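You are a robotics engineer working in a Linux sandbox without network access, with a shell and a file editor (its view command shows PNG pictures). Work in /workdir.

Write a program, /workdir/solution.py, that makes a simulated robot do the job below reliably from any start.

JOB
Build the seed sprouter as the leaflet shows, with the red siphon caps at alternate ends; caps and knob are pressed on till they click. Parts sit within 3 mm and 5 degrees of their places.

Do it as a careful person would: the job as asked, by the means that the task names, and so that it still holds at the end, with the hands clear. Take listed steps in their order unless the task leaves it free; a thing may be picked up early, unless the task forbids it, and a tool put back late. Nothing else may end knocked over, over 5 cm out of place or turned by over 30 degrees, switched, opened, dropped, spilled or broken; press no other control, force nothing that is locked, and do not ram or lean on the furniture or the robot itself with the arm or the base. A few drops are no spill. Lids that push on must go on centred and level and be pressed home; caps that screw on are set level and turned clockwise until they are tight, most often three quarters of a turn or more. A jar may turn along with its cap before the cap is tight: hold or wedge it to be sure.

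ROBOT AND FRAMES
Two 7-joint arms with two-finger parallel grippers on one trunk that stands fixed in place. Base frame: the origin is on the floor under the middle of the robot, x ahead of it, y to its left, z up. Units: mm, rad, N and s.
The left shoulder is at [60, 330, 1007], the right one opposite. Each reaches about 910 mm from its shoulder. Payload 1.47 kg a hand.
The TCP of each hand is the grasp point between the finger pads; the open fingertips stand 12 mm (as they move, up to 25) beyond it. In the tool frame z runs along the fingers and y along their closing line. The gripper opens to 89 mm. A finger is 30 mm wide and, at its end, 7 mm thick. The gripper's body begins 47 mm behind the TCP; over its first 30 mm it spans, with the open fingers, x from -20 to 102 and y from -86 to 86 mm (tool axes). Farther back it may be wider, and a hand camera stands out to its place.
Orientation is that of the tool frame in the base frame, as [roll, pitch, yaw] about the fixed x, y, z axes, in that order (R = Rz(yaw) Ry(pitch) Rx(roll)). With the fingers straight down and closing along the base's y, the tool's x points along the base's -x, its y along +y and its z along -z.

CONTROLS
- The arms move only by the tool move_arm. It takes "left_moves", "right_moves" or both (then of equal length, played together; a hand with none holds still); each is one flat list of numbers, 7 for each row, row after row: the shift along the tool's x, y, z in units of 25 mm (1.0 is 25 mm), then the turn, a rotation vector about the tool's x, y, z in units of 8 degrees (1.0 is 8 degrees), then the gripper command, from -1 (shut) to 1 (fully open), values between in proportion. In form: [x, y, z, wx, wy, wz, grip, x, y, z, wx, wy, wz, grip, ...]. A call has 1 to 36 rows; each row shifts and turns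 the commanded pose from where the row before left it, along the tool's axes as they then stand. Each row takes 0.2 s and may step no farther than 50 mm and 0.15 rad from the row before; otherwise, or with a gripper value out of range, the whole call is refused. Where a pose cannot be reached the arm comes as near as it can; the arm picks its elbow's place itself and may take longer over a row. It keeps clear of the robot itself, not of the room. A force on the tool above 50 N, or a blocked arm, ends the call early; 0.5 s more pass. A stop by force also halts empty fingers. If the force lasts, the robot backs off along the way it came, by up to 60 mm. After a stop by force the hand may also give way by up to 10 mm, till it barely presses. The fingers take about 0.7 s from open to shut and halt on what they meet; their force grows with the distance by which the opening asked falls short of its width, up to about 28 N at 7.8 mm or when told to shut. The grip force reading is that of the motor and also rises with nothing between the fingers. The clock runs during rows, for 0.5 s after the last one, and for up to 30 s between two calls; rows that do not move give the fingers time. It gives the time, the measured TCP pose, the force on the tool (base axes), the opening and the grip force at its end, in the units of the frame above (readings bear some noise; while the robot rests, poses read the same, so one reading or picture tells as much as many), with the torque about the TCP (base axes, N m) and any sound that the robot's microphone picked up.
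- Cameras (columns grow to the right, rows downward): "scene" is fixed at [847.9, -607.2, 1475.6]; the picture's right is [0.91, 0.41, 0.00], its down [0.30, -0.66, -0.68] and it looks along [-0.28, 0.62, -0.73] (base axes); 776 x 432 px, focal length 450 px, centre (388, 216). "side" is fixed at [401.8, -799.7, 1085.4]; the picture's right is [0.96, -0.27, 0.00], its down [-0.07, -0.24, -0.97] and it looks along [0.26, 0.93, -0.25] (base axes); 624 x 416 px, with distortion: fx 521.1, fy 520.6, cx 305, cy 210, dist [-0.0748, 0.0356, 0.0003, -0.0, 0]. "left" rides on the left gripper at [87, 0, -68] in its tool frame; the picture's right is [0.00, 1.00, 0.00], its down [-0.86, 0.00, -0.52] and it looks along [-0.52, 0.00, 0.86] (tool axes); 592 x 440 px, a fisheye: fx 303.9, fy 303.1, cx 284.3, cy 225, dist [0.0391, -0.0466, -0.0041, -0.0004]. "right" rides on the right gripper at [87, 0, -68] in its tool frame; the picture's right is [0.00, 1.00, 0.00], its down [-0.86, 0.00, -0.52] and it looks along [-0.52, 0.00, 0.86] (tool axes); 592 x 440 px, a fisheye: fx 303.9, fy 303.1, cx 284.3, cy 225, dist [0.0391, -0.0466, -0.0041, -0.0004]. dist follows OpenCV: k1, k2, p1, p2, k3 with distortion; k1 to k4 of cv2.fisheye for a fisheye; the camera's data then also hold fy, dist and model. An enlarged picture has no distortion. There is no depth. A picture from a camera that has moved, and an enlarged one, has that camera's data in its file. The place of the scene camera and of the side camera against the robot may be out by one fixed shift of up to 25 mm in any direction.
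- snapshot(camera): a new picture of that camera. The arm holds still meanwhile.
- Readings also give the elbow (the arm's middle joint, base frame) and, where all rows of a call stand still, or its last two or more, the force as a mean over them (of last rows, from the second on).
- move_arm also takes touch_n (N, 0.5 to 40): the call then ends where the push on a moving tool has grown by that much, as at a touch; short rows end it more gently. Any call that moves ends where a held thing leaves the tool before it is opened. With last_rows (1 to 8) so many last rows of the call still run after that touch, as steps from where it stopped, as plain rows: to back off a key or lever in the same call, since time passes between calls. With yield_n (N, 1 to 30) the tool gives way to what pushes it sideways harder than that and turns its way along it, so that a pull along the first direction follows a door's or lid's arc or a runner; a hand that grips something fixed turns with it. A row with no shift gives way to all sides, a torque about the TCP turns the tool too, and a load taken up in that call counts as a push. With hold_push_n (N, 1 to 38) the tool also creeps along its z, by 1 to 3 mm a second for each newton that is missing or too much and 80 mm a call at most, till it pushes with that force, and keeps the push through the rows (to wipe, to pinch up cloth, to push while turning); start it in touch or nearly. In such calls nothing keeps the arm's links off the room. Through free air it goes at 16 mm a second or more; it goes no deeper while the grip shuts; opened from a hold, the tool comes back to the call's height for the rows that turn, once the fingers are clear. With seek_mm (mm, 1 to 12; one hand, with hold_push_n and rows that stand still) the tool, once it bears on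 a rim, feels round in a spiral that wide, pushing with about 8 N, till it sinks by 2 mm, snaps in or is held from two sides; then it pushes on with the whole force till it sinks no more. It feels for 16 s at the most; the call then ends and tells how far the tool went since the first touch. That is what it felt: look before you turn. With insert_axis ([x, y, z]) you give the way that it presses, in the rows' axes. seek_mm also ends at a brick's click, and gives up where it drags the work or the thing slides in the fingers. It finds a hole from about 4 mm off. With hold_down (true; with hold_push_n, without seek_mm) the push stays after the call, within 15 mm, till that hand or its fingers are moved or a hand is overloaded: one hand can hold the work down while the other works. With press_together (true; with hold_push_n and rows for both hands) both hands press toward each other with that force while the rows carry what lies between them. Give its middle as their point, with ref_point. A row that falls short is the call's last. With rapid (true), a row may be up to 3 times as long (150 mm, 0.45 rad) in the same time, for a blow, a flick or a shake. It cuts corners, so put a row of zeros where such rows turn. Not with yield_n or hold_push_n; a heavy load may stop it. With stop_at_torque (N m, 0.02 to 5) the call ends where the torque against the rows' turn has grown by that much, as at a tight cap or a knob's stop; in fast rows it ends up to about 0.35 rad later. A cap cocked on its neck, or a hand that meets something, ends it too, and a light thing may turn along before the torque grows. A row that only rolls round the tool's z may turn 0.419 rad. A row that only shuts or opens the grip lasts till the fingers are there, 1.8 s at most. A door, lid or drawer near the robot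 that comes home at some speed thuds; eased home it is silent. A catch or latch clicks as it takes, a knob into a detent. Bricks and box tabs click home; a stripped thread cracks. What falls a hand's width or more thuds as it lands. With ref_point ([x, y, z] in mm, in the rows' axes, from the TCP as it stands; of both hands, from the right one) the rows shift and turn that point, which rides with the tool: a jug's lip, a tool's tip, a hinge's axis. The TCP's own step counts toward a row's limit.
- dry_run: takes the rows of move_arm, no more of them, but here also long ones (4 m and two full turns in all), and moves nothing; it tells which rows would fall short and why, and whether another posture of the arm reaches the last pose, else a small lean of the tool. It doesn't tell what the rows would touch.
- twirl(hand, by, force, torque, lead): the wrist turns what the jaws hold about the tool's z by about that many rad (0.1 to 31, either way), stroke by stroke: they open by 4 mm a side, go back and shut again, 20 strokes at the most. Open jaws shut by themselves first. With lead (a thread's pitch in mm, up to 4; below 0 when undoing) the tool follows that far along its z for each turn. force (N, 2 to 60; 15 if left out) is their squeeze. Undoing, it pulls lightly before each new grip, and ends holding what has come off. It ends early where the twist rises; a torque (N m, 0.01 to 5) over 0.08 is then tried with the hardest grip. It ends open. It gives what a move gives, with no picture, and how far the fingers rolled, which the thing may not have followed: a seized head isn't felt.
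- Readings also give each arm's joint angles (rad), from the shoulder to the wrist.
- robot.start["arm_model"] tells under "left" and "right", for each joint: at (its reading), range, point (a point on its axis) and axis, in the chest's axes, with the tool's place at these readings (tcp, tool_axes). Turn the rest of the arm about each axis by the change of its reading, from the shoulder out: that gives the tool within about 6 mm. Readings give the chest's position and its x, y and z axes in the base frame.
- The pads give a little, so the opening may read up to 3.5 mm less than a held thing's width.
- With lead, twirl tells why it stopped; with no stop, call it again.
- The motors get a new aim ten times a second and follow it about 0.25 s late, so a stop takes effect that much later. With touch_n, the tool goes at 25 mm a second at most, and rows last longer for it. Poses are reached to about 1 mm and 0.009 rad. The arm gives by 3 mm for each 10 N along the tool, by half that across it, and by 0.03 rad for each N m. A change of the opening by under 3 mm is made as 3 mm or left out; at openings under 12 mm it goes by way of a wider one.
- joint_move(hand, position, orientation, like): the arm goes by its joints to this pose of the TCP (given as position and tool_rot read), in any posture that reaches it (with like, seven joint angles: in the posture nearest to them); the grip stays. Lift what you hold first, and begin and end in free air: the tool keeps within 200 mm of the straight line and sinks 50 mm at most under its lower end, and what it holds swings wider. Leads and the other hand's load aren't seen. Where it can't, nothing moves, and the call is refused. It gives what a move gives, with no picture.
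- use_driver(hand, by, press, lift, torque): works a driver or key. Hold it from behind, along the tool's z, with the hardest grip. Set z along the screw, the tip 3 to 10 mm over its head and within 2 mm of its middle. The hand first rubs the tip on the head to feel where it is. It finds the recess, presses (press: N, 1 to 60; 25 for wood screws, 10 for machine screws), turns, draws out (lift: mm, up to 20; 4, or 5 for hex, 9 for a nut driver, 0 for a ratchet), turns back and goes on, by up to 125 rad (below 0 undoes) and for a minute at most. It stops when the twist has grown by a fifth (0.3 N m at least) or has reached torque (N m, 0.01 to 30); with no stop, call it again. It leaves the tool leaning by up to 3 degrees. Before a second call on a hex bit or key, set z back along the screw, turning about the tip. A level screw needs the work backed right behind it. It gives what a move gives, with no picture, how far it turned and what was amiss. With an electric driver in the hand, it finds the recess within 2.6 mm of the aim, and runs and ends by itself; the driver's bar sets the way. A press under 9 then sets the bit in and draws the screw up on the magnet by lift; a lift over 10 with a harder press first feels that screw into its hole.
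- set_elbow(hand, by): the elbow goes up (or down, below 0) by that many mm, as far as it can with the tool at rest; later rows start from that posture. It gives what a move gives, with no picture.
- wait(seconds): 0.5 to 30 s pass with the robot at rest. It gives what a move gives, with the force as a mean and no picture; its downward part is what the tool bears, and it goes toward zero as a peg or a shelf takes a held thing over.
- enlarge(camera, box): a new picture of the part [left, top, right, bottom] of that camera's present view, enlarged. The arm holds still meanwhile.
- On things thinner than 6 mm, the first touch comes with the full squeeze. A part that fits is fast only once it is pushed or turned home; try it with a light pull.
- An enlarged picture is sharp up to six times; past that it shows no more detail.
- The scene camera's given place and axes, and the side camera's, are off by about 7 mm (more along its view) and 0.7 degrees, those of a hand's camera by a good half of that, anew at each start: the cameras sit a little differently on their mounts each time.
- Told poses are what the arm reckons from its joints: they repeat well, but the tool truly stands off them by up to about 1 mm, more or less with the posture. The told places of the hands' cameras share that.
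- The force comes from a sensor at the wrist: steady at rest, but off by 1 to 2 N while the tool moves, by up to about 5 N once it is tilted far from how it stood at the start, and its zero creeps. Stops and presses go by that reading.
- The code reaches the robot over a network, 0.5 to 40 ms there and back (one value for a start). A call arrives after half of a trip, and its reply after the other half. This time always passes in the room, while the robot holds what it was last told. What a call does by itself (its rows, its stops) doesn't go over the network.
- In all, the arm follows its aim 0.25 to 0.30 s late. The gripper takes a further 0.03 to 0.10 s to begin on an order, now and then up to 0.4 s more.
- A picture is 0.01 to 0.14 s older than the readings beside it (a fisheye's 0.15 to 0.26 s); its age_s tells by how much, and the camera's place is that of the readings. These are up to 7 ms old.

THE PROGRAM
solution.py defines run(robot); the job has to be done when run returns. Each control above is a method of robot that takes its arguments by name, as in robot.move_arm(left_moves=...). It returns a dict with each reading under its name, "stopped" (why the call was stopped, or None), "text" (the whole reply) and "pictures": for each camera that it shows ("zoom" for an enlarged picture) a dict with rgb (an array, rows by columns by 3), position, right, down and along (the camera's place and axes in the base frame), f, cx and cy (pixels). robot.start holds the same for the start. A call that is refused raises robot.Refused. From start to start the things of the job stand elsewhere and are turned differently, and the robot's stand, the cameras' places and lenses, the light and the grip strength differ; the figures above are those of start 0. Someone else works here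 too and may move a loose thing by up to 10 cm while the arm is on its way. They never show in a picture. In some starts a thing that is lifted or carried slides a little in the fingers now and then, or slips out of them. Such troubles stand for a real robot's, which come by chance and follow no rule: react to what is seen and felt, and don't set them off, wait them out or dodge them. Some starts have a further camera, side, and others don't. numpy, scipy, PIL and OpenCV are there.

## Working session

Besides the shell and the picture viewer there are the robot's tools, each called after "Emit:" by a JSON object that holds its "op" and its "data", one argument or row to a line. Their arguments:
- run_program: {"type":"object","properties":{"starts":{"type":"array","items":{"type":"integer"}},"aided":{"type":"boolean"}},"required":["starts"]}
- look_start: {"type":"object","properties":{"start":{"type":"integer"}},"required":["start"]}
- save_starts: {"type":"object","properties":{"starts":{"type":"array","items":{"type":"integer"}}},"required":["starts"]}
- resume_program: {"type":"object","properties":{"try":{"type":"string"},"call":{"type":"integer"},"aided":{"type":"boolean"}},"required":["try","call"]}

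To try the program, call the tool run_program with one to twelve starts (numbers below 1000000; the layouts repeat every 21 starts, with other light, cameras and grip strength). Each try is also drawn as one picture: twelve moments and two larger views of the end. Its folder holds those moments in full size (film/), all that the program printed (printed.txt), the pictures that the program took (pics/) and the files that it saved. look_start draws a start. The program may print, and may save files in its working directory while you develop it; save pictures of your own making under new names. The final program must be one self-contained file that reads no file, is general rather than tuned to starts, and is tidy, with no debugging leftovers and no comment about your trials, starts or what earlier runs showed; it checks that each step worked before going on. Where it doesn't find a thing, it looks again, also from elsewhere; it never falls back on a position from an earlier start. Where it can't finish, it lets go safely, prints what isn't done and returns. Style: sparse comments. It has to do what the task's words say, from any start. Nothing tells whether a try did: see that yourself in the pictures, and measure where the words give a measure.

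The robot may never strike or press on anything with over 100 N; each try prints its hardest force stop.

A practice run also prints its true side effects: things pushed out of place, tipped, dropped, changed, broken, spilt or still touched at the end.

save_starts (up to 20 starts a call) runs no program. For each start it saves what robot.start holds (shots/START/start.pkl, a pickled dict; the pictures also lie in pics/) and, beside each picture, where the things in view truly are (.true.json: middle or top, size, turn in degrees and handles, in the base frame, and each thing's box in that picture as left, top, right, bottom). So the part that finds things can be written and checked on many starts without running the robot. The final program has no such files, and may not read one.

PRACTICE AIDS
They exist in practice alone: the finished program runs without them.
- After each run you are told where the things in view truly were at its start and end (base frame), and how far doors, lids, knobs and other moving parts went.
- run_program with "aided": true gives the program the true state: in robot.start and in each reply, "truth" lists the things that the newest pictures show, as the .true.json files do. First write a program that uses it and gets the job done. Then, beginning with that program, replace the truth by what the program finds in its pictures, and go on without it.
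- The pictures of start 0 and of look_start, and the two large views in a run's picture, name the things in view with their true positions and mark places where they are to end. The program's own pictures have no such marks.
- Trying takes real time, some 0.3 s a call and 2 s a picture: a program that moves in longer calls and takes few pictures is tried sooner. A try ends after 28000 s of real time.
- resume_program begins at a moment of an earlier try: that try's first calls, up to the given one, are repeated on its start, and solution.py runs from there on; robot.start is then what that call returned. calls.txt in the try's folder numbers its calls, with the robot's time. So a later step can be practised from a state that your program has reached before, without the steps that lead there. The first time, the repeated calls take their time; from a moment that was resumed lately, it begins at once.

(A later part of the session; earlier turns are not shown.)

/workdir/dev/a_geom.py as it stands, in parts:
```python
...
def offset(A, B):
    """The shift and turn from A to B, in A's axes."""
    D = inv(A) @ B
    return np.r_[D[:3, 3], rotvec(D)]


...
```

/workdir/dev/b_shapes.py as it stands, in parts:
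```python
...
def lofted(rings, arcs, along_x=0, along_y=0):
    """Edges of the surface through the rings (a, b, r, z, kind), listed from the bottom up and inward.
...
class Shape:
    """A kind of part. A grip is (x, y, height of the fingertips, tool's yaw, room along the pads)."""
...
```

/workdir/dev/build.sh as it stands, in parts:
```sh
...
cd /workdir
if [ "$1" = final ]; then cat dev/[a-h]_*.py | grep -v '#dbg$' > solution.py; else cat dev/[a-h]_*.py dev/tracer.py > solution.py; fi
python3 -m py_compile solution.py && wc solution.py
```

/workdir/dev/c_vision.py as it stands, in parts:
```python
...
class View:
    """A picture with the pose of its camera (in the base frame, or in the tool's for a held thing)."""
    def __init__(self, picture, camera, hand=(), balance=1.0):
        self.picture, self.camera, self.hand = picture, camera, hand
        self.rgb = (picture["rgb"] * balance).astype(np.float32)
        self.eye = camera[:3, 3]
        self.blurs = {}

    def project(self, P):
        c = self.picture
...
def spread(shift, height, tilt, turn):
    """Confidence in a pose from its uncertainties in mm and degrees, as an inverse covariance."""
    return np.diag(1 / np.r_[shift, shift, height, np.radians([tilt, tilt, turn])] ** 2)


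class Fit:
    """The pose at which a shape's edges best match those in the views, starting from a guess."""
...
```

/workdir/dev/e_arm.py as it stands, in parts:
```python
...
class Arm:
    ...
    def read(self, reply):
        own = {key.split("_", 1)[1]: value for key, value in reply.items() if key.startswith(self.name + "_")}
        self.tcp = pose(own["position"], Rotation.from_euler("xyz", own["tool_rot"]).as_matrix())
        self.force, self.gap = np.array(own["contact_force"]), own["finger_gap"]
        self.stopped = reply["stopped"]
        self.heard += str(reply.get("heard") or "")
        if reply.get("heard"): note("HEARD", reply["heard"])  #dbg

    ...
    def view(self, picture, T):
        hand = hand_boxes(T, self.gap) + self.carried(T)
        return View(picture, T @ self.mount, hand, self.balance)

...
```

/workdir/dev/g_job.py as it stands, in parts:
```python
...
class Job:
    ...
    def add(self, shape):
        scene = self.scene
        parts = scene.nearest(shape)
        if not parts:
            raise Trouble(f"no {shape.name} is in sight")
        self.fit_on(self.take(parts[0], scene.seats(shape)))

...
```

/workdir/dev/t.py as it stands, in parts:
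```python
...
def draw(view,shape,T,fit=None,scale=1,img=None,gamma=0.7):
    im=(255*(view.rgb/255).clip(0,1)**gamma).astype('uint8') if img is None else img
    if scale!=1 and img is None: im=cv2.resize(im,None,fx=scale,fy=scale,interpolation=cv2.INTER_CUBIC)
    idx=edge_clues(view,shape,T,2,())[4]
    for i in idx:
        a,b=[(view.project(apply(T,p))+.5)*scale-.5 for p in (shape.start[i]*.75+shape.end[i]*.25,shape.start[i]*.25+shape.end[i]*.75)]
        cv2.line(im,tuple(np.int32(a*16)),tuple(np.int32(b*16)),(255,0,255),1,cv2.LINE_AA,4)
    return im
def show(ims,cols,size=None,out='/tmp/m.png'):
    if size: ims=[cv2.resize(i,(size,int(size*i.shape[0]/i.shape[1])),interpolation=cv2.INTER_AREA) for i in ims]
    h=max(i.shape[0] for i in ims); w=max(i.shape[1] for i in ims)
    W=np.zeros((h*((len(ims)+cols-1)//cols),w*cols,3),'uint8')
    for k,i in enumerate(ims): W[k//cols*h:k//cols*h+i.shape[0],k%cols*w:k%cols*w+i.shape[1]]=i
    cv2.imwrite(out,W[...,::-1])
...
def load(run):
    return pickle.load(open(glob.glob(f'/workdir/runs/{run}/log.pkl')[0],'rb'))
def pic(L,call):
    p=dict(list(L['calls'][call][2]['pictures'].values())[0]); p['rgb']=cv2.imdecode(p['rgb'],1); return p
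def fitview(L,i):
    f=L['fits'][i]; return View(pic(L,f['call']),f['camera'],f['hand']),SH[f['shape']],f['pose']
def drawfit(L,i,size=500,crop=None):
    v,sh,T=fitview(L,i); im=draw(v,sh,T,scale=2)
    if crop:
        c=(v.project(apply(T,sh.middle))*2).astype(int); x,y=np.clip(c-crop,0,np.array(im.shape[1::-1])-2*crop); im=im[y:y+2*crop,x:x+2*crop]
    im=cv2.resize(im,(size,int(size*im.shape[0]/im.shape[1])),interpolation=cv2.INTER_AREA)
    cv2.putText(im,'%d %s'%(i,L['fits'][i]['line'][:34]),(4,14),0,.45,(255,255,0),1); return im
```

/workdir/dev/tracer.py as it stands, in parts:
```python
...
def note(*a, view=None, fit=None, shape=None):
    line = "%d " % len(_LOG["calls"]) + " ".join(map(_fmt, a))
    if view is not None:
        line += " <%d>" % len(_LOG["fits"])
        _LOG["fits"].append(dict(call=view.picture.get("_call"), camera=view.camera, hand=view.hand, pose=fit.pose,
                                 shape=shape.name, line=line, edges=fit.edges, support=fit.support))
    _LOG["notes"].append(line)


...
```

View /workdir/runs/008_start1/film.png

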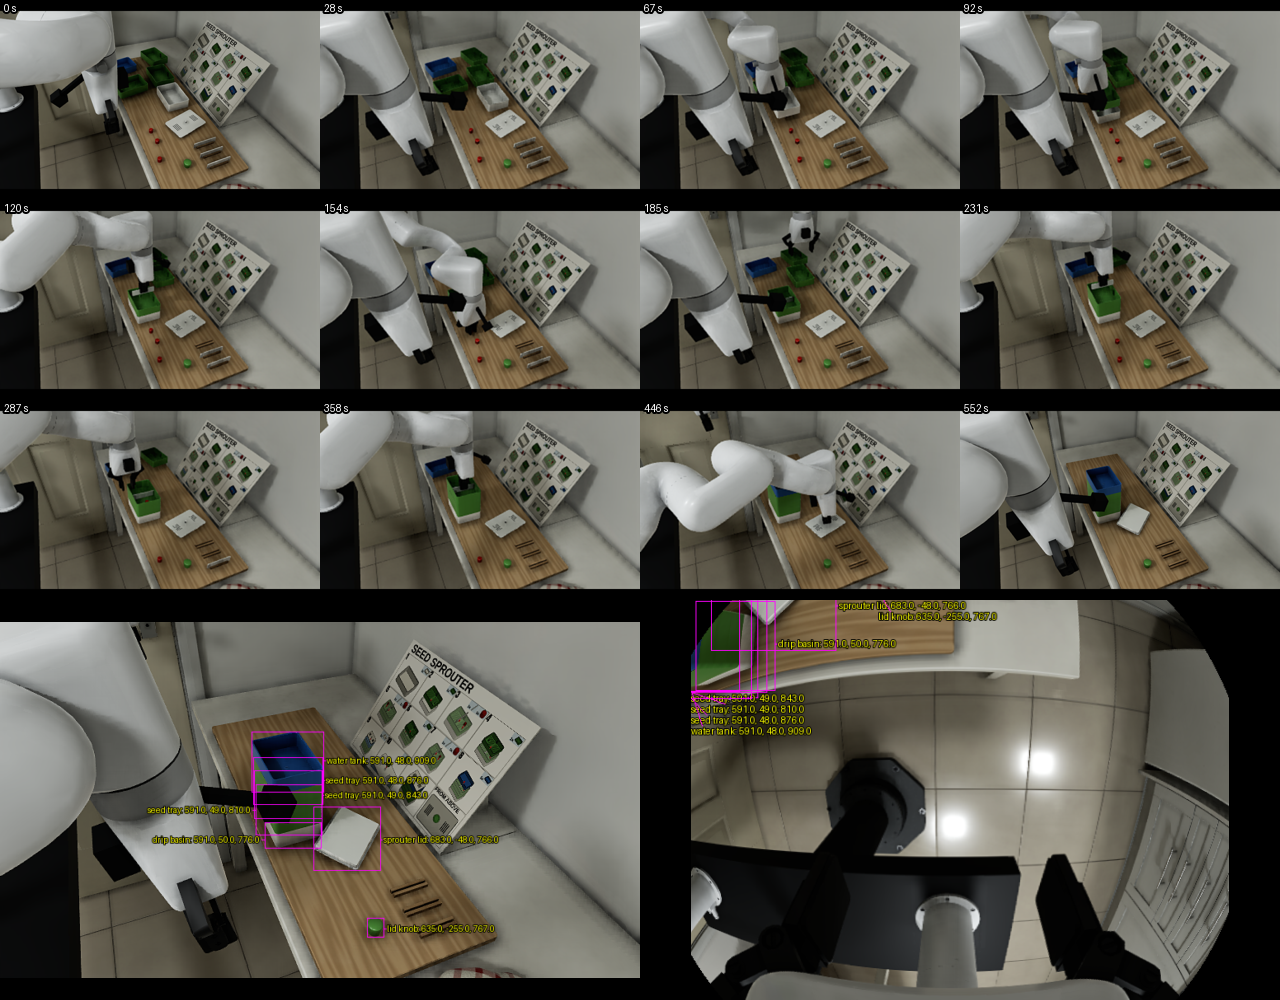

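```bash
cd /workdir/dev; cat > /tmp/a.py <<'E'
exec(open('/workdir/dev/t.py').read())
L=load('008_start1')
print(L['calls'][293][2]['text'])
print(L['calls'][293][2].get('truth'))
for k in (311,): print([t for t in L['calls'][k][2].get('truth',[]) if 'lid' in t['name']])
show([drawfit(L,i,600) for i in (95,97,99,100)],2)
E
python3 /tmp/a.py; for s in 1 3 4 5 6 7; do echo == $s; grep -B2 SLID ../runs/008_start$s/notes.txt | grep load | cut -c1-160; done
```

```text
t: 450.6
left_position: [379.2, 330.3, 1054.2]
left_tool_rot: [3.133, -0.178, -0.009]
left_contact_force: [0.0, 0.0, 0.6]
left_moment: [0.03, 0.02, 0.0]
left_finger_gap: 18.0
left_grasp_force: 0.1
left_joint angles: [-0.058, -0.705, 0.037, 2.443, 0.04, 1.227, -0.049]
left_elbow: [-89.8, 319.0, 1264.0]
right_position: [627.1, -9.9, 1030.4]
right_tool_rot: [-3.134, -0.131, 0.25]
right_contact_force: [-0.7, 0.5, 1.2]
right_moment: [-0.06, -0.06, 0.0]
right_finger_gap: 0.0
right_grasp_force: 22.8
right_joint angles: [0.52, 0.536, 0.005, 1.161, -0.033, 1.316, 0.281]
right_elbow: [229.2, -232.9, 1231.9]
right joints allow a turn about the tool's z of: [2.967, -3.491]
chest position: [0.0, 0.1, 1006.9]
chest axes: [[1.0, 0.0, 0.0], [0.0, 1.0, 0.0], [0.0, 0.0, 1.0]]
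heard: thud
stopped in row 10 (right hand): the held thing left the tool; the commanded pose is now the measured one
[{'name': 'drip basin', 'centre': [591.0, 50.0, 776.0], 'size': [136.0, 96.0, 40.0], 'yaw': -90.0, 'tilt': 0, 'foot_top_z': [756.0, 796.0]}, {'name': 'seed tray', 'centre': [591.0, 49.0, 843.0], 'size': [136.0, 96.0, 38.0], 'yaw': -90.0, 'tilt': 0, 'foot_top_z': [824.0, 862.0]}, {'name': 'divider', 'centre': [592.0, 49.0, 809.0], 'size': [3.0, 89.0, 24.0], 'yaw': -90.0, 'tilt': 0, 'foot_top_z': [797.0, 821.0]}, {'name': 'seed tray', 'centre': [591.0, 49.0, 810.0], 'size': [136.0, 96.0, 38.0], 'yaw': 90.0, 'tilt': 0, 'foot_top_z': [791.0, 829.0]}, {'name': 'divider', 'centre': [591.0, 48.0, 842.0], 'size': [3.0, 89.0, 24.0], 'yaw': -90.0, 'tilt': 0, 'foot_top_z': [830.0, 854.0]}, {'name': 'seed tray', 'centre': [591.0, 48.0, 876.0], 'size': [136.0, 96.0, 38.0], 'yaw': 90.0, 'tilt': 0, 'foot_top_z': [857.0, 895.0]}, {'name': 'divider', 'centre': [591.0, 48.0, 875.0], 'size': [3.0, 89.0, 24.0], 'yaw': -90.0, 'tilt': 0, 'foot_top_z': [863.0, 887.0]}, {'name': 'water tank', 'centre': [591.0, 48.0, 909.0], 'size': [136.0, 96.0, 38.0], 'yaw': 90.0, 'tilt': 0, 'foot_top_z': [890.0, 928.0]}, {'name': 'sprouter lid', 'centre': [683.0, -48.0, 766.0], 'size': [136.0, 96.0, 19.0], 'yaw': -138.0, 'tilt': 168, 'foot_top_z': [746.0, 786.0]}, {'name': 'siphon cap', 'centre': [591.0, 93.0, 805.0], 'size': [16.0, 16.0, 16.0], 'yaw': 69.0, 'tilt': 0, 'foot_top_z': [797.0, 813.0]}, {'name': 'siphon cap', 'centre': [591.0, 5.0, 838.0], 'size': [16.0, 16.0, 16.0], 'yaw': 158.0, 'tilt': 0, 'foot_top_z': [830.0, 846.0]}, {'name': 'siphon cap', 'centre': [591.0, 92.0, 871.0], 'size': [16.0, 16.0, 16.0], 'yaw': -18.0, 'tilt': 0, 'foot_top_z': [863.0, 879.0]}, {'name': 'lid knob', 'centre':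 [635.0, -255.0, 767.0], 'size': [26.0, 26.0, 22.0], 'yaw': 87.0, 'tilt': 0, 'foot_top_z': [756.0, 778.0]}, {'name': 'sprouter board', 'centre': [674.0, 70.0, 752.0], 'size': [820.0, 300.0, 24.0], 'yaw': -90.0, 'tilt': 0, 'foot_top_z': [740.0, 764.0]}, {'name': 'sprouter leaflet', 'centre': [939.0, 70.0, 873.0], 'size': [420.0, 193.0, 265.0], 'yaw': -90.0, 'tilt': 0, 'foot_top_z': [740.0, 1005.0]}, {'name': 'door lever', 'centre': [389.0, 722.0, 1021.0], 'handles': [[358.0, 644.0, 1022.0]], 'moves': 'turns', 'axis': [0.0, -1.0, 0.0], 'pivot': [428.0, 702.0, 1020.0], 'now': -0.0, 'shut_open': [0.0, 40.0]}]
[{'name': 'sprouter lid', 'centre': [683.0, -48.0, 766.0], 'size': [136.0, 96.0, 19.0], 'yaw': -138.0, 'tilt': 168, 'foot_top_z': [746.0, 786.0]}, {'name': 'lid knob', 'centre': [635.0, -255.0, 767.0], 'size': [26.0, 26.0, 22.0], 'yaw': 87.0, 'tilt': 0, 'foot_top_z': [756.0, 778.0]}]
== 1
34 load drip basin 0.26 44.77 110 2.80 [-0.6 0.0 0.0 -0.0 -0.3 0.1] <2>
34 load drip basin 0.36 62.47 114 2.80 [-0.5 0.2 12.4 -1.0 -0.3 -0.2] <3>
36 load drip basin 0.47 96.21 111 2.80 [-1.2 -0.2 -0.4 0.6 0.4 0.3] <4>
36 load drip basin 0.64 149.28 111 2.80 [0.0 -0.2 -5.6 0.2 0.1 0.2] <5>
== 3
68 load divider 0.62 33.47 27 2.90 [0.2 -0.1 0.0 -0.1 -0.2 0.1] <16>
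68 load divider 0.78 44.31 27 2.90 [-0.9 -0.1 -1.2 -0.2 2.5 0.1] <17>
172 load divider 0.61 32.54 26 2.90 [0.3 -0.1 0.0 0.4 -0.1 0.2] <45>
172 load divider 0.71 43.05 29 2.90 [-0.9 -0.2 -1.0 0.3 2.6 0.3] <46>
251 load divider 0.58 34.51 27 2.90 [-0.0 -0.0 -0.0 0.2 0.0 0.0] <75>
251 load divider 0.82 46.27 26 2.90 [-1.3 -0.0 -0.9 0.1 2.5 0.0] <76>
== 4
89 load divider 0.64 34.97 25 2.70 [0.0 -0.0 0.0 0.1 0.0 0.1] <26>
89 load divider 0.78 44.41 26 2.70 [-0.6 -0.0 -1.1 -0.0 -3.5 0.0] <27>
164 load divider 0.60 32.06 25 2.70 [0.0 -0.1 0.0 0.1 0.1 0.1] <53>
164 load divider 0.80 42.83 25 2.70 [-1.0 -0.1 -1.8 0.0 2.1 0.1] <54>
== 5
231 load divider 0.49 29.65 29 2.90 [-0.0 0.0 0.0 0.2 0.1 0.0] <76>
231 load divider 0.73 38.92 26 2.90 [0.3 0.1 -1.6 0.4 2.4 -0.0] <77>
== 6
35 load siphon cap 0.29 14.43 32 15.60 [0.0 0.2 -0.2 -0.2 0.2 0.1] <3>
35 load siphon cap 0.40 23.30 32 15.60 [1.7 0.1 -1.9 0.1 -0.2 0.0] <4>
== 7
236 load divider 0.63 34.44 25 2.80 [-0.0 0.0 -0.0 -0.0 0.0 -0.0] <80>
236 load divider 0.76 44.63 29 2.80 [-1.5 0.3 -0.8 0.2 2.4 -0.4] <81>
```

View /tmp/m.png

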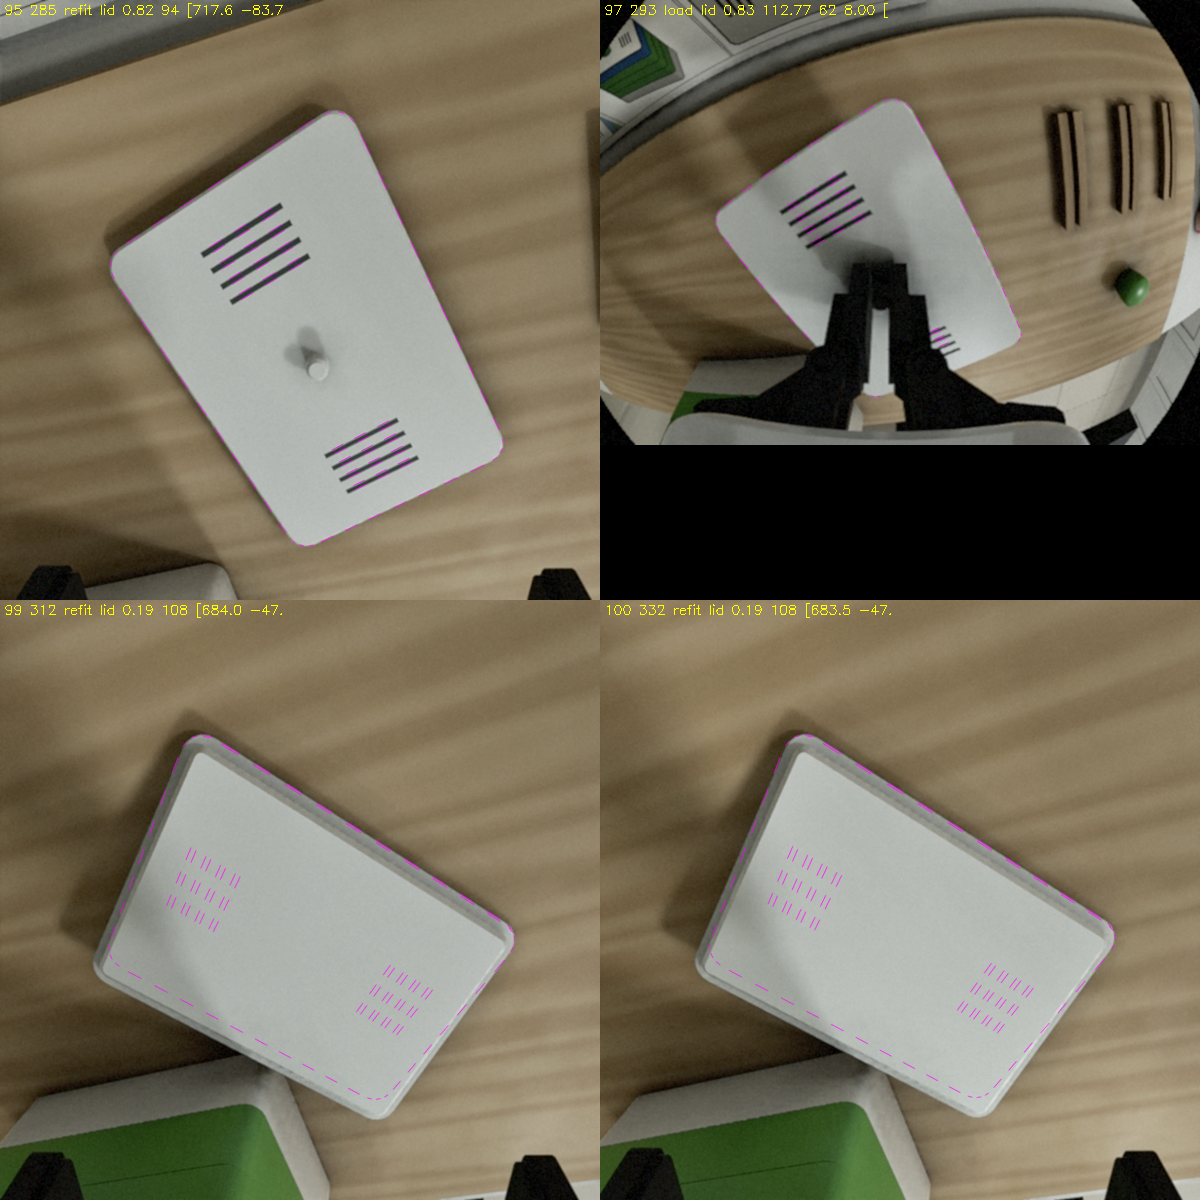

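```bash
cd /workdir/dev; cat > /tmp/stackhist.py <<'E'
exec(open('/workdir/dev/t.py').read())
for run in sys.argv[1:]:
    L=load(run); last=None
    notes={}
    for n in L['notes']:
        w=n.split()
        if len(w)>1 and w[1] in('touch','pressed','put'): notes[int(w[0])]=n
    print('==',run)
    for k,(name,kw,r) in enumerate(L['calls']):
        T=r.get('truth') or []
        b=[t for t in T if t['name']=='drip basin']
        if b:
            c=np.array(b[0]['centre'][:2])
            st=sorted([t for t in T if t['name'] in('drip basin','seed tray','water tank','sprouter lid') and np.linalg.norm(np.array(t['centre'][:2])-c)<8 and t.get('tilt',0)<2 and round((t['foot_top_z'][0]-758))%33 in (31,32,0,1)],key=lambda t:t['centre'][2])
            s=' '.join('(%d,%d,%d)'%(*t['centre'][:2],t['yaw']%180) for t in st)
            if s!=last and k>30: print(k+1,s); last=s
        if k+1 in notes: print('      ',notes[k+1][:110])
E
python3 /tmp/stackhist.py 008_start3 | head -90
```

```text
== 008_start3
32 
36 (579,117,90)
       36 put [579.2 115.3 758.0] [-0.1 0.4 -0.1]
54 (579,116,90) (579,116,90)
       54 pressed seed tray True [-0.3 0.5 0.1] [0.4 0.6 0.5]
74 (579,116,90) (580,116,90)
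       74 pressed divider True [0.7 0.2 1.0] [-0.6 0.8 0.5]
       101 touch siphon cap [0.6 -0.2 8.6] [0.4 -0.1 0.0]
104 (579,116,90) (579,116,90)
106 (580,117,89) (580,116,89)
107 (580,117,89) (580,117,89)
109 (580,117,89) (581,117,89)
113 (581,117,88) (582,117,88)
       113 pressed siphon cap True [3.1 0.9 -0.8] [-0.9 0.3 0.2]
158 (581,117,88) (582,117,88) (582,117,88)
       158 pressed seed tray True [0.2 -0.4 -0.1] [0.2 0.5 0.5]
182 (582,117,88) (583,117,88) (584,116,88)
       182 pressed divider True [1.4 -0.1 0.3] [0.0 0.7 0.4]
183 (581,117,88) (582,117,88) (582,116,88)
       206 touch siphon cap [0.2 0.2 0.8] [0.5 0.1 1.0]
210 (582,117,88) (582,117,88) (583,116,88)
       211 pressed siphon cap True [0.6 -0.0 -0.3] [-0.7 -1.0 0.7]
212 (582,117,88) (582,117,88) (583,117,88)
234 (582,117,88) (583,117,88) (583,117,88) (584,116,89)
       234 pressed seed tray True [0.1 0.2 0.2] [0.4 0.2 0.5]
256 (582,117,88) (583,117,88) (583,117,88) (584,116,88)
       256 pressed divider True [0.6 0.8 1.3] [-0.1 0.6 0.5]
       281 touch siphon cap [0.2 -0.2 0.7] [0.3 0.2 0.7]
284 (582,117,88) (583,117,88) (584,117,88) (584,116,88)
286 (582,117,88) (583,117,88) (584,117,88) (585,116,88)
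287 (583,117,88) (583,117,88) (584,117,88) (585,116,88)
       287 pressed siphon cap True [0.7 -0.3 -0.8] [-1.0 1.2 1.0]
288 (582,117,88) (583,117,88) (584,117,88) (584,116,88)
308 (582,117,88) (583,117,88) (584,117,88) (584,116,88) (585,115,88)
       308 pressed water tank True [0.5 -0.3 0.2] [0.0 0.0 0.8]
331 (582,117,88) (583,117,88) (584,116,88) (584,116,88) (585,115,88) (586,114,88)
       331 pressed lid True [0.1 0.1 0.7] [1.2 0.5 -0.4]
354 (582,117,88) (583,117,88) (584,116,88) (585,116,88) (585,115,88) (586,114,88)
       354 touch knob [0.4 -0.7 1.3] [0.1 0.0 0.6]
356 (583,117,88) (583,117,88) (584,116,88) (585,116,88) (585,115,88) (586,114,88)
359 (583,117,88) (583,116,88) (584,116,88) (585,115,88) (586,115,88) (586,114,88)
361 (583,117,88) (583,116,88) (584,115,88) (585,115,88) (586,114,88) (586,113,88)
       361 pressed knob True [0.9 -1.9 -0.1] [-0.8 2.1 0.8]
362 (583,117,88) (583,116,88) (584,115,88) (585,115,88) (585,114,88) (586,113,88)
```

```bash
cd /workdir/dev; cat > /tmp/a.py <<'E'
exec(open('/workdir/dev/t.py').read())
L=load('008_start3')
ims=[drawfit(L,i,700) for i in (16,17)]
L2=load('008_start4')
ims+=[drawfit(L2,i,700) for i in (26,27)]
show(ims,2)
for k in range(62,76):
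    r=L['calls'][k][2]
    print(k+1,L['calls'][k][0],r.get('right_position'),[ (t['centre'],t['tilt'],t['yaw']) for t in r.get('truth',[]) if t['name']=='divider' and t['centre'][2]>775])
E
python3 /tmp/a.py; sed -n '/^6[0-9] /p;/^7[0-6] /p' ../runs/008_start3/notes.txt | cut -c1-170
```

```text
63 enlarge None []
64 move_arm [728.5, -136.5, 823.0] []
65 move_arm [728.7, -136.7, 792.6] []
66 move_arm [728.8, -136.7, 793.6] []
67 move_arm [728.8, -136.3, 833.3] [([732.0, -137.0, 808.0], 0, -90.0)]
68 enlarge None [([732.0, -137.0, 808.0], 0, -90.0)]
69 move_arm [578.2, 114.3, 884.4] [([580.0, 114.0, 859.0], 3, -91.0)]
70 enlarge None [([580.0, 114.0, 859.0], 3, -91.0)]
71 enlarge None [([580.0, 114.0, 859.0], 3, -91.0)]
72 move_arm [577.4, 115.7, 882.8] [([580.0, 115.0, 857.0], 3, -91.0)]
73 move_arm [577.5, 115.8, 869.1] [([580.0, 116.0, 843.0], 3, -91.0)]
74 move_arm [578.1, 116.0, 836.6] [([580.0, 116.0, 811.0], 3, -91.0)]
75 move_arm [578.4, 115.6, 836.5] [([580.0, 116.0, 809.0], 0, -90.0)]
76 move_arm [578.4, 115.4, 884.7] [([580.0, 116.0, 809.0], 0, -90.0)]
60 move right [711.5 -138.0 866.6] [-0.5 -0.0 0.7 0.0 -0.1 0.1] [0.6 0.4 -0.4] 60.10  {}
61 refit divider 0.57 51 [731.1 -136.6 754.6] [-1.0 -1.4 -4.4 -2.2 1.3 0.0] <14>
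61 take divider right 8.00 [728.0 -136.5 792.2]
62 move right [728.0 -136.5 822.2] [-1.0 -0.0 0.9 -0.2 0.0 0.0] [1.0 0.2 -0.3] 14.40  {}
63 refit divider 0.73 37 [731.9 -136.3 755.5] [0.3 -0.8 0.9 -0.9 -0.1 -0.0] <15>
64 move right [729.1 -136.4 824.0] [-0.7 0.1 0.9 0.0 0.1 0.2] [0.7 0.9 -0.2] 14.40  {}
65 move right [729.1 -136.4 794.0] [-0.6 0.3 1.4 -0.1 0.1 0.2] [1.0 0.8 -0.3] 14.40  {touch_n: 6}
66 move right [729.1 -136.4 794.0] [-0.3 0.3 0.4 -0.1 0.1 0.2] [1.0 0.8 -0.2] 2.90  {}
66 gripped 2.90 [1.0 0.8 -0.2] [0.7 0.3 -0.5 0.1 0.1 0.1]
67 move right [729.1 -136.4 834.0] [-0.4 -0.1 0.7 -0.1 0.1 0.2] [0.8 0.6 -0.4] 2.90  {}
68 load divider 0.62 33.47 27 2.90 [0.2 -0.1 0.0 -0.1 -0.2 0.1] <16>
68 load divider 0.78 44.31 27 2.90 [-0.9 -0.1 -1.2 -0.2 2.5 0.1] <17>
68 SLID
69 move right [578.3 114.5 885.4] [-0.2 0.2 1.0 0.1 -0.1 -0.1] [0.8 0.6 0.0] 2.90  {}
70 stack seed tray 0.77 148 [578.5 115.9 791.1] [1.3 0.9 -1.8 0.5 -0.1 0.2] <18>
71 load divider 0.79 46.11 27 2.90 [-0.0 -0.0 0.0 0.1 0.1 0.0] <19>
71 load divider 0.81 45.29 26 2.90 [0.0 -0.0 -0.0 0.0 0.1 0.0] <20>
72 move right [577.4 115.8 883.6] [-0.1 0.1 0.8 0.1 -0.1 0.2] [1.0 0.6 -0.3] 2.90  {}
73 move right [577.4 115.8 869.6] [0.1 -0.0 0.5 0.1 -0.1 0.2] [0.8 0.3 -0.6] 2.90  {touch_n: 5}
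74 move right [577.4 115.8 828.6] [0.7 -0.2 0.0 0.1 -0.1 0.2] [-0.6 0.8 0.5] 2.90 stopped in row 25 (right hand): the force on the tool changed by as mu {touch_n: 4}
74 touch divider [0.7 0.2 1.0] [-0.6 0.8 0.5]
74 pressed divider True [0.7 0.2 1.0] [-0.6 0.8 0.5]
75 move right [577.4 115.8 836.6] [1.0 0.2 0.1 0.1 -0.1 0.2] [1.1 0.8 -0.5] 14.80  {}
76 move right [577.4 115.8 884.6] [1.0 0.4 -0.1 0.1 -0.1 0.2] [0.9 0.7 -0.1] 14.80  {}
```

View /tmp/m.png

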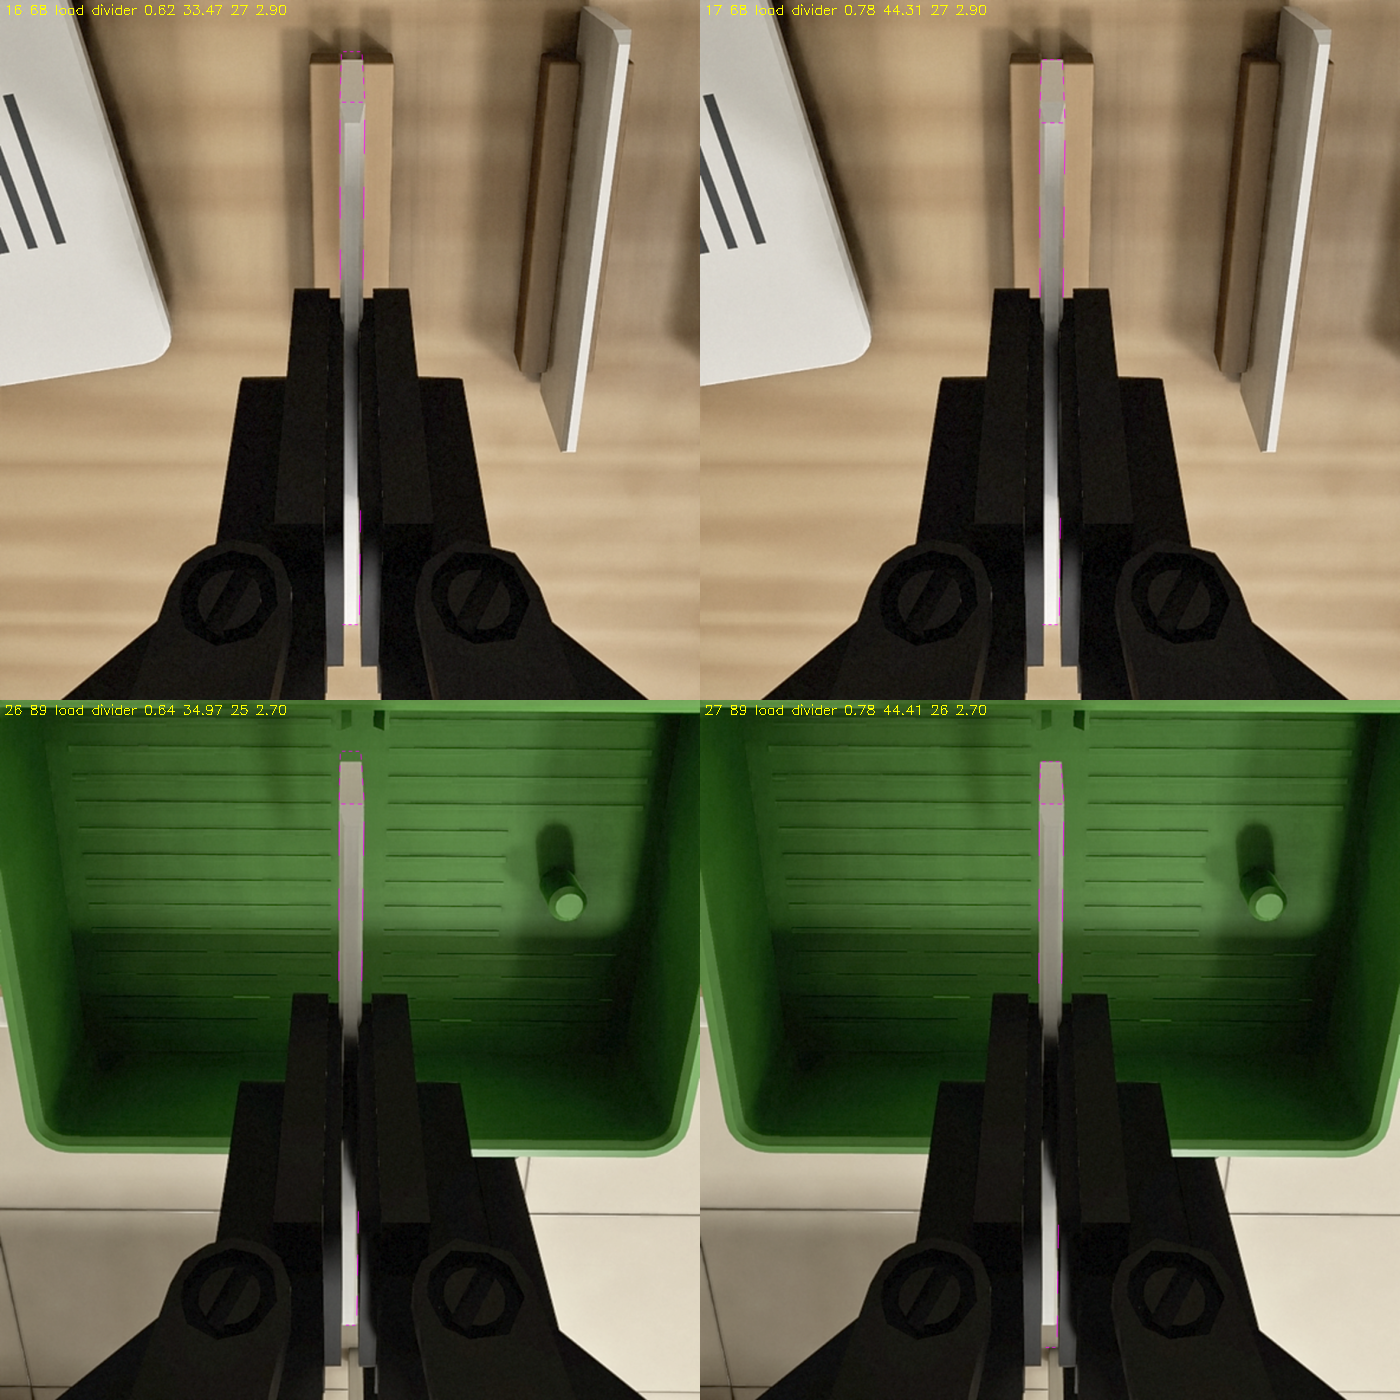

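```bash
cd /workdir/dev; cat > /tmp/a.py <<'E'
exec(open('/workdir/dev/t.py').read())
V=[]
for r in ('008_start3','008_start4','008_start5','008_start7','008_start1'):
    L=load(r); seen=set()
    for i,f in enumerate(L['fits']):
        if f['shape']=='divider' and f['call'] not in seen and f['line'].split()[1] in('load','refit'):
            seen.add(f['call'])
            v,sh,T=fitview(L,i)
            if f['line'].split()[1]=='load' and len([1 for g in V if g[3]==r and abs(g[4]-f['call'])<5 and g[2]=='load']): continue
            V.append((v,T,f['line'].split()[1],r,f['call']))
    del L
print(len(V))
for a,half,c in ((1.5,44.5,0.01),(1.1,44.5,1.5),(1.1,44.5,2),(1.1,44.5,2.5),(1.1,44.5,3),(1.1,44.3,2),(1.1,44.7,2.5),(1.3,44.5,2),(0.9,44.5,2),(1.1,44.3,2.5)):
    sh=Shape("divider","white",(1.5,44.5),24,lofted([(a,half-c,0,0,"sharp"),(1.5,half,0,c,"smooth"),(1.5,half,0,24-c,"smooth"),(a,half-c,0,24,"sharp")],0,3,10))
    out={'load':[],'refit':[]}
    for v,T,kind,_,_ in V:
        f=Fit([v],sh,T,spread(1.5,.4,.4,1),(3,1.5,1,1),tries=20)
        out[kind].append((f.score,np.sqrt((f.miss**2*f.support).sum()/f.support.sum()),abs(offset(T,f.pose)[1])))
    print(a,half,c,np.mean(out['load'],0)*100,np.mean(out['refit'],0)*100)
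E
python3 /tmp/a.py
```

```text
46
1.5 44.5 0.01 [52.79  5.99 19.95] [44.79  5.42 30.03]
1.1 44.5 1.5 [41.79  7.86 79.21] [50.63  8.6  81.32]
1.1 44.5 2 [42.75  7.42 70.62] [49.    8.55 54.63]
1.1 44.5 2.5 [37.24  8.27 51.32] [47.97  9.11 55.69]
1.1 44.5 3 [35.08  8.22 51.95] [46.79  8.89 65.39]
1.1 44.3 2 [40.04  7.67 64.61] [48.73  8.56 53.5 ]
1.1 44.7 2.5 [37.91  8.11 63.14] [47.47  8.98 50.81]
1.3 44.5 2 [40.72  6.96 70.9 ] [39.94  8.28 57.62]
0.9 44.5 2 [46.88  5.59 70.18] [53.85  6.37 51.31]
1.1 44.3 2.5 [37.26  8.14 47.26] [47.76  8.84 54.4 ]
```

```bash
cd /workdir/dev; cat > /tmp/a.py <<'E'
exec(open('/workdir/dev/t.py').read())
L=load('008_start3')
ims=[]
v,sh,T=fitview(L,15)
print(v.rgb.shape)
im=draw(v,sh,T,scale=3)
h,w=im.shape[:2]
ims.append(im[:700,w//2-350:w//2+350]); 
raw=cv2.resize((255*(v.rgb/255).clip(0,1)**.7).astype('uint8'),None,fx=3,fy=3,interpolation=cv2.INTER_CUBIC)
ims.append(raw[:700,w-700:])
v,sh,T=fitview(L,14)
raw=cv2.resize((255*(v.rgb/255).clip(0,1)**.7).astype('uint8'),None,fx=2,fy=2,interpolation=cv2.INTER_CUBIC)
ims.append(cv2.resize(raw,(700,700),interpolation=cv2.INTER_AREA))
v,sh,T=fitview(L,16)
raw=cv2.resize((255*(v.rgb/255).clip(0,1)**.7).astype('uint8'),None,fx=5,fy=5,interpolation=cv2.INTER_CUBIC)
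h,w=raw.shape[:2]
ims.append(raw[:700,w-700:])
show(ims,2)
E
python3 /tmp/a.py
```

```text
(592, 592, 3)
```

View /tmp/m.png

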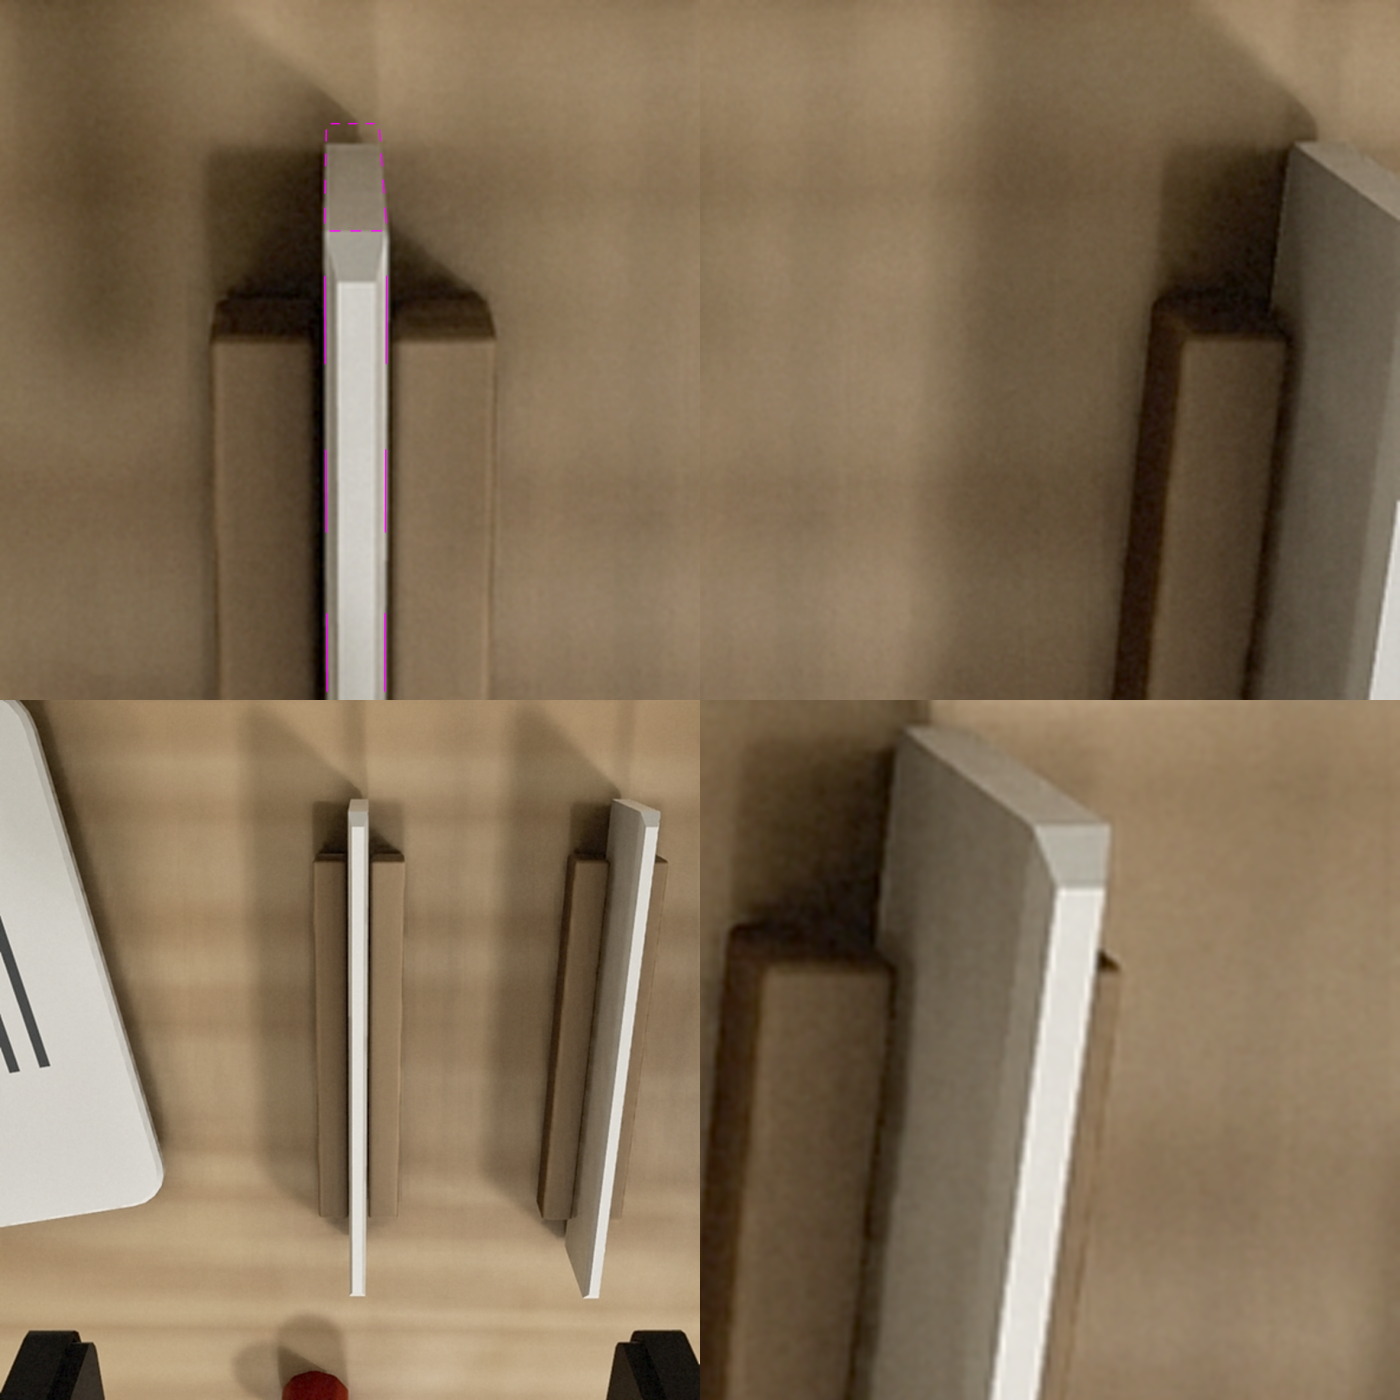

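```bash
cd /workdir/dev; python3 - <<'E'
import re
s=open('tracer.py').read()
s=s.replace('hand=view.hand, pose=fit.pose,','hand=view.hand, pose=fit.pose, balance=view.balance,')
open('tracer.py','w').write(s)
s=open('c_vision.py').read()
s=s.replace("        self.blurs = {}\n","        self.blurs = {}\n        self.balance = balance  #dbg\n")
open('c_vision.py','w').write(s)
s=open('t.py').read()
s=s.replace("return View(pic(L,f['call']),f['camera'],f['hand']),","return View(pic(L,f['call']),f['camera'],f['hand'],f.get('balance',bal(L,f['call']))),")
s+='''
def bal(L,call):
    h=L['calls'][call][1]['camera']
    if ('bal',h) not in L:
        k=[i for i,c in enumerate(L['calls']) if c[0]=='snapshot' and c[1]['camera']==h][0]
        rgb=pic(L,k)['rgb'].reshape(-1,3)+1.
        grey = rgb[(rgb.max(1) < 1.35 * rgb.min(1)) & (rgb[:, 1] > np.median(rgb[:, 1])) & (rgb.max(1) < 250)]
        L['bal',h]=np.median(grey.mean(1, keepdims=True) / grey, 0)
    return L['bal',h]
'''
open('t.py','w').write(s)
E
cat > /tmp/a.py <<'E'
exec(open('/workdir/dev/t.py').read())
V=[]
for r in ('008_start3','008_start4','008_start5','008_start7','008_start1'):
    L=load(r); seen=set()
    for i,f in enumerate(L['fits']):
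        if f['shape']=='divider' and f['call'] not in seen and f['line'].split()[1] in('load','refit'):
            seen.add(f['call'])
            v,sh,T=fitview(L,i)
            if f['line'].split()[1]=='load' and len([1 for g in V if g[3]==r and abs(g[4]-f['call'])<5 and g[2]=='load']): continue
            V.append((v,T,f['line'].split()[1],r,f['call']))
    del L
print(len(V))
for a,half,c,k in ((1.5,44.5,0.01,'smooth'),(0.9,44.5,2,'smooth'),(0.9,44.5,2,'sharp'),(1.0,44.5,2,'sharp'),(0.8,44.5,2,'sharp'),(0.9,44.5,2.5,'sharp'),(0.9,44.5,3,'sharp'),(0.9,44.3,2,'sharp'),(0.9,44.7,2,'sharp'),(0.9,44.7,2.5,'sharp')):
    sh=Shape("divider","white",(1.5,44.5),24,lofted([(a,half-c,0,0,"sharp"),(1.5,half,0,c,k),(1.5,half,0,24-c,k),(a,half-c,0,24,"sharp")],0,3,10))
    out={'load':[],'refit':[]}
    for v,T,kind,_,_ in V:
        f=Fit([v],sh,T,spread(1.5,.4,.4,1),(4,2,1.5,1),tries=30)
        e=np.abs(sh.start[f.edges,1]-sh.end[f.edges,1])+np.abs(sh.start[f.edges,2]-sh.end[f.edges,2])<.01
        out[kind].append((f.score,np.sqrt((f.miss**2*f.support).sum()/f.support.sum()),abs(offset(T,f.pose)[1]),f.support[e].mean(),f.merit/100))
    print(a,half,c,k,np.mean(out['load'],0)*100,np.mean(out['refit'],0)*100)
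E
python3 /tmp/a.py
```

```text
46
1.5 44.5 0.01 smooth [55.27  6.57 27.62 46.36 33.32] [58.39  5.07  2.81 49.48 62.52]
0.9 44.5 2 smooth [51.5   5.6  69.95 65.01 46.28] [68.88  6.7  42.33 51.48 89.87]
0.9 44.5 2 sharp [51.46  5.58 68.93 63.99 50.13] [62.64  6.73 40.46 55.43 95.4 ]
1.0 44.5 2 sharp [51.2   5.9  69.96 63.2  49.39] [61.94  6.68 39.88 54.93 94.72]
0.8 44.5 2 sharp [48.46  7.26 68.72 63.59 46.31] [58.28  9.05 40.41 54.32 85.45]
0.9 44.5 2.5 sharp [44.36  5.97 62.33 38.62 45.07] [58.17  7.16 34.7  34.45 88.85]
0.9 44.5 3 sharp [42.66  6.55 51.04 33.99 42.12] [57.29  7.57 48.15 30.34 86.92]
0.9 44.3 2 sharp [49.12  5.75 62.63 57.43 48.97] [61.5   6.79 33.87 51.04 94.52]
0.9 44.7 2 sharp [52.65  5.6  76.74 66.49 51.45] [63.91  6.61 51.   61.55 97.31]
0.9 44.7 2.5 sharp [45.61  5.89 69.11 41.13 45.4 ] [58.65  7.16 51.04 37.33 89.31]
```

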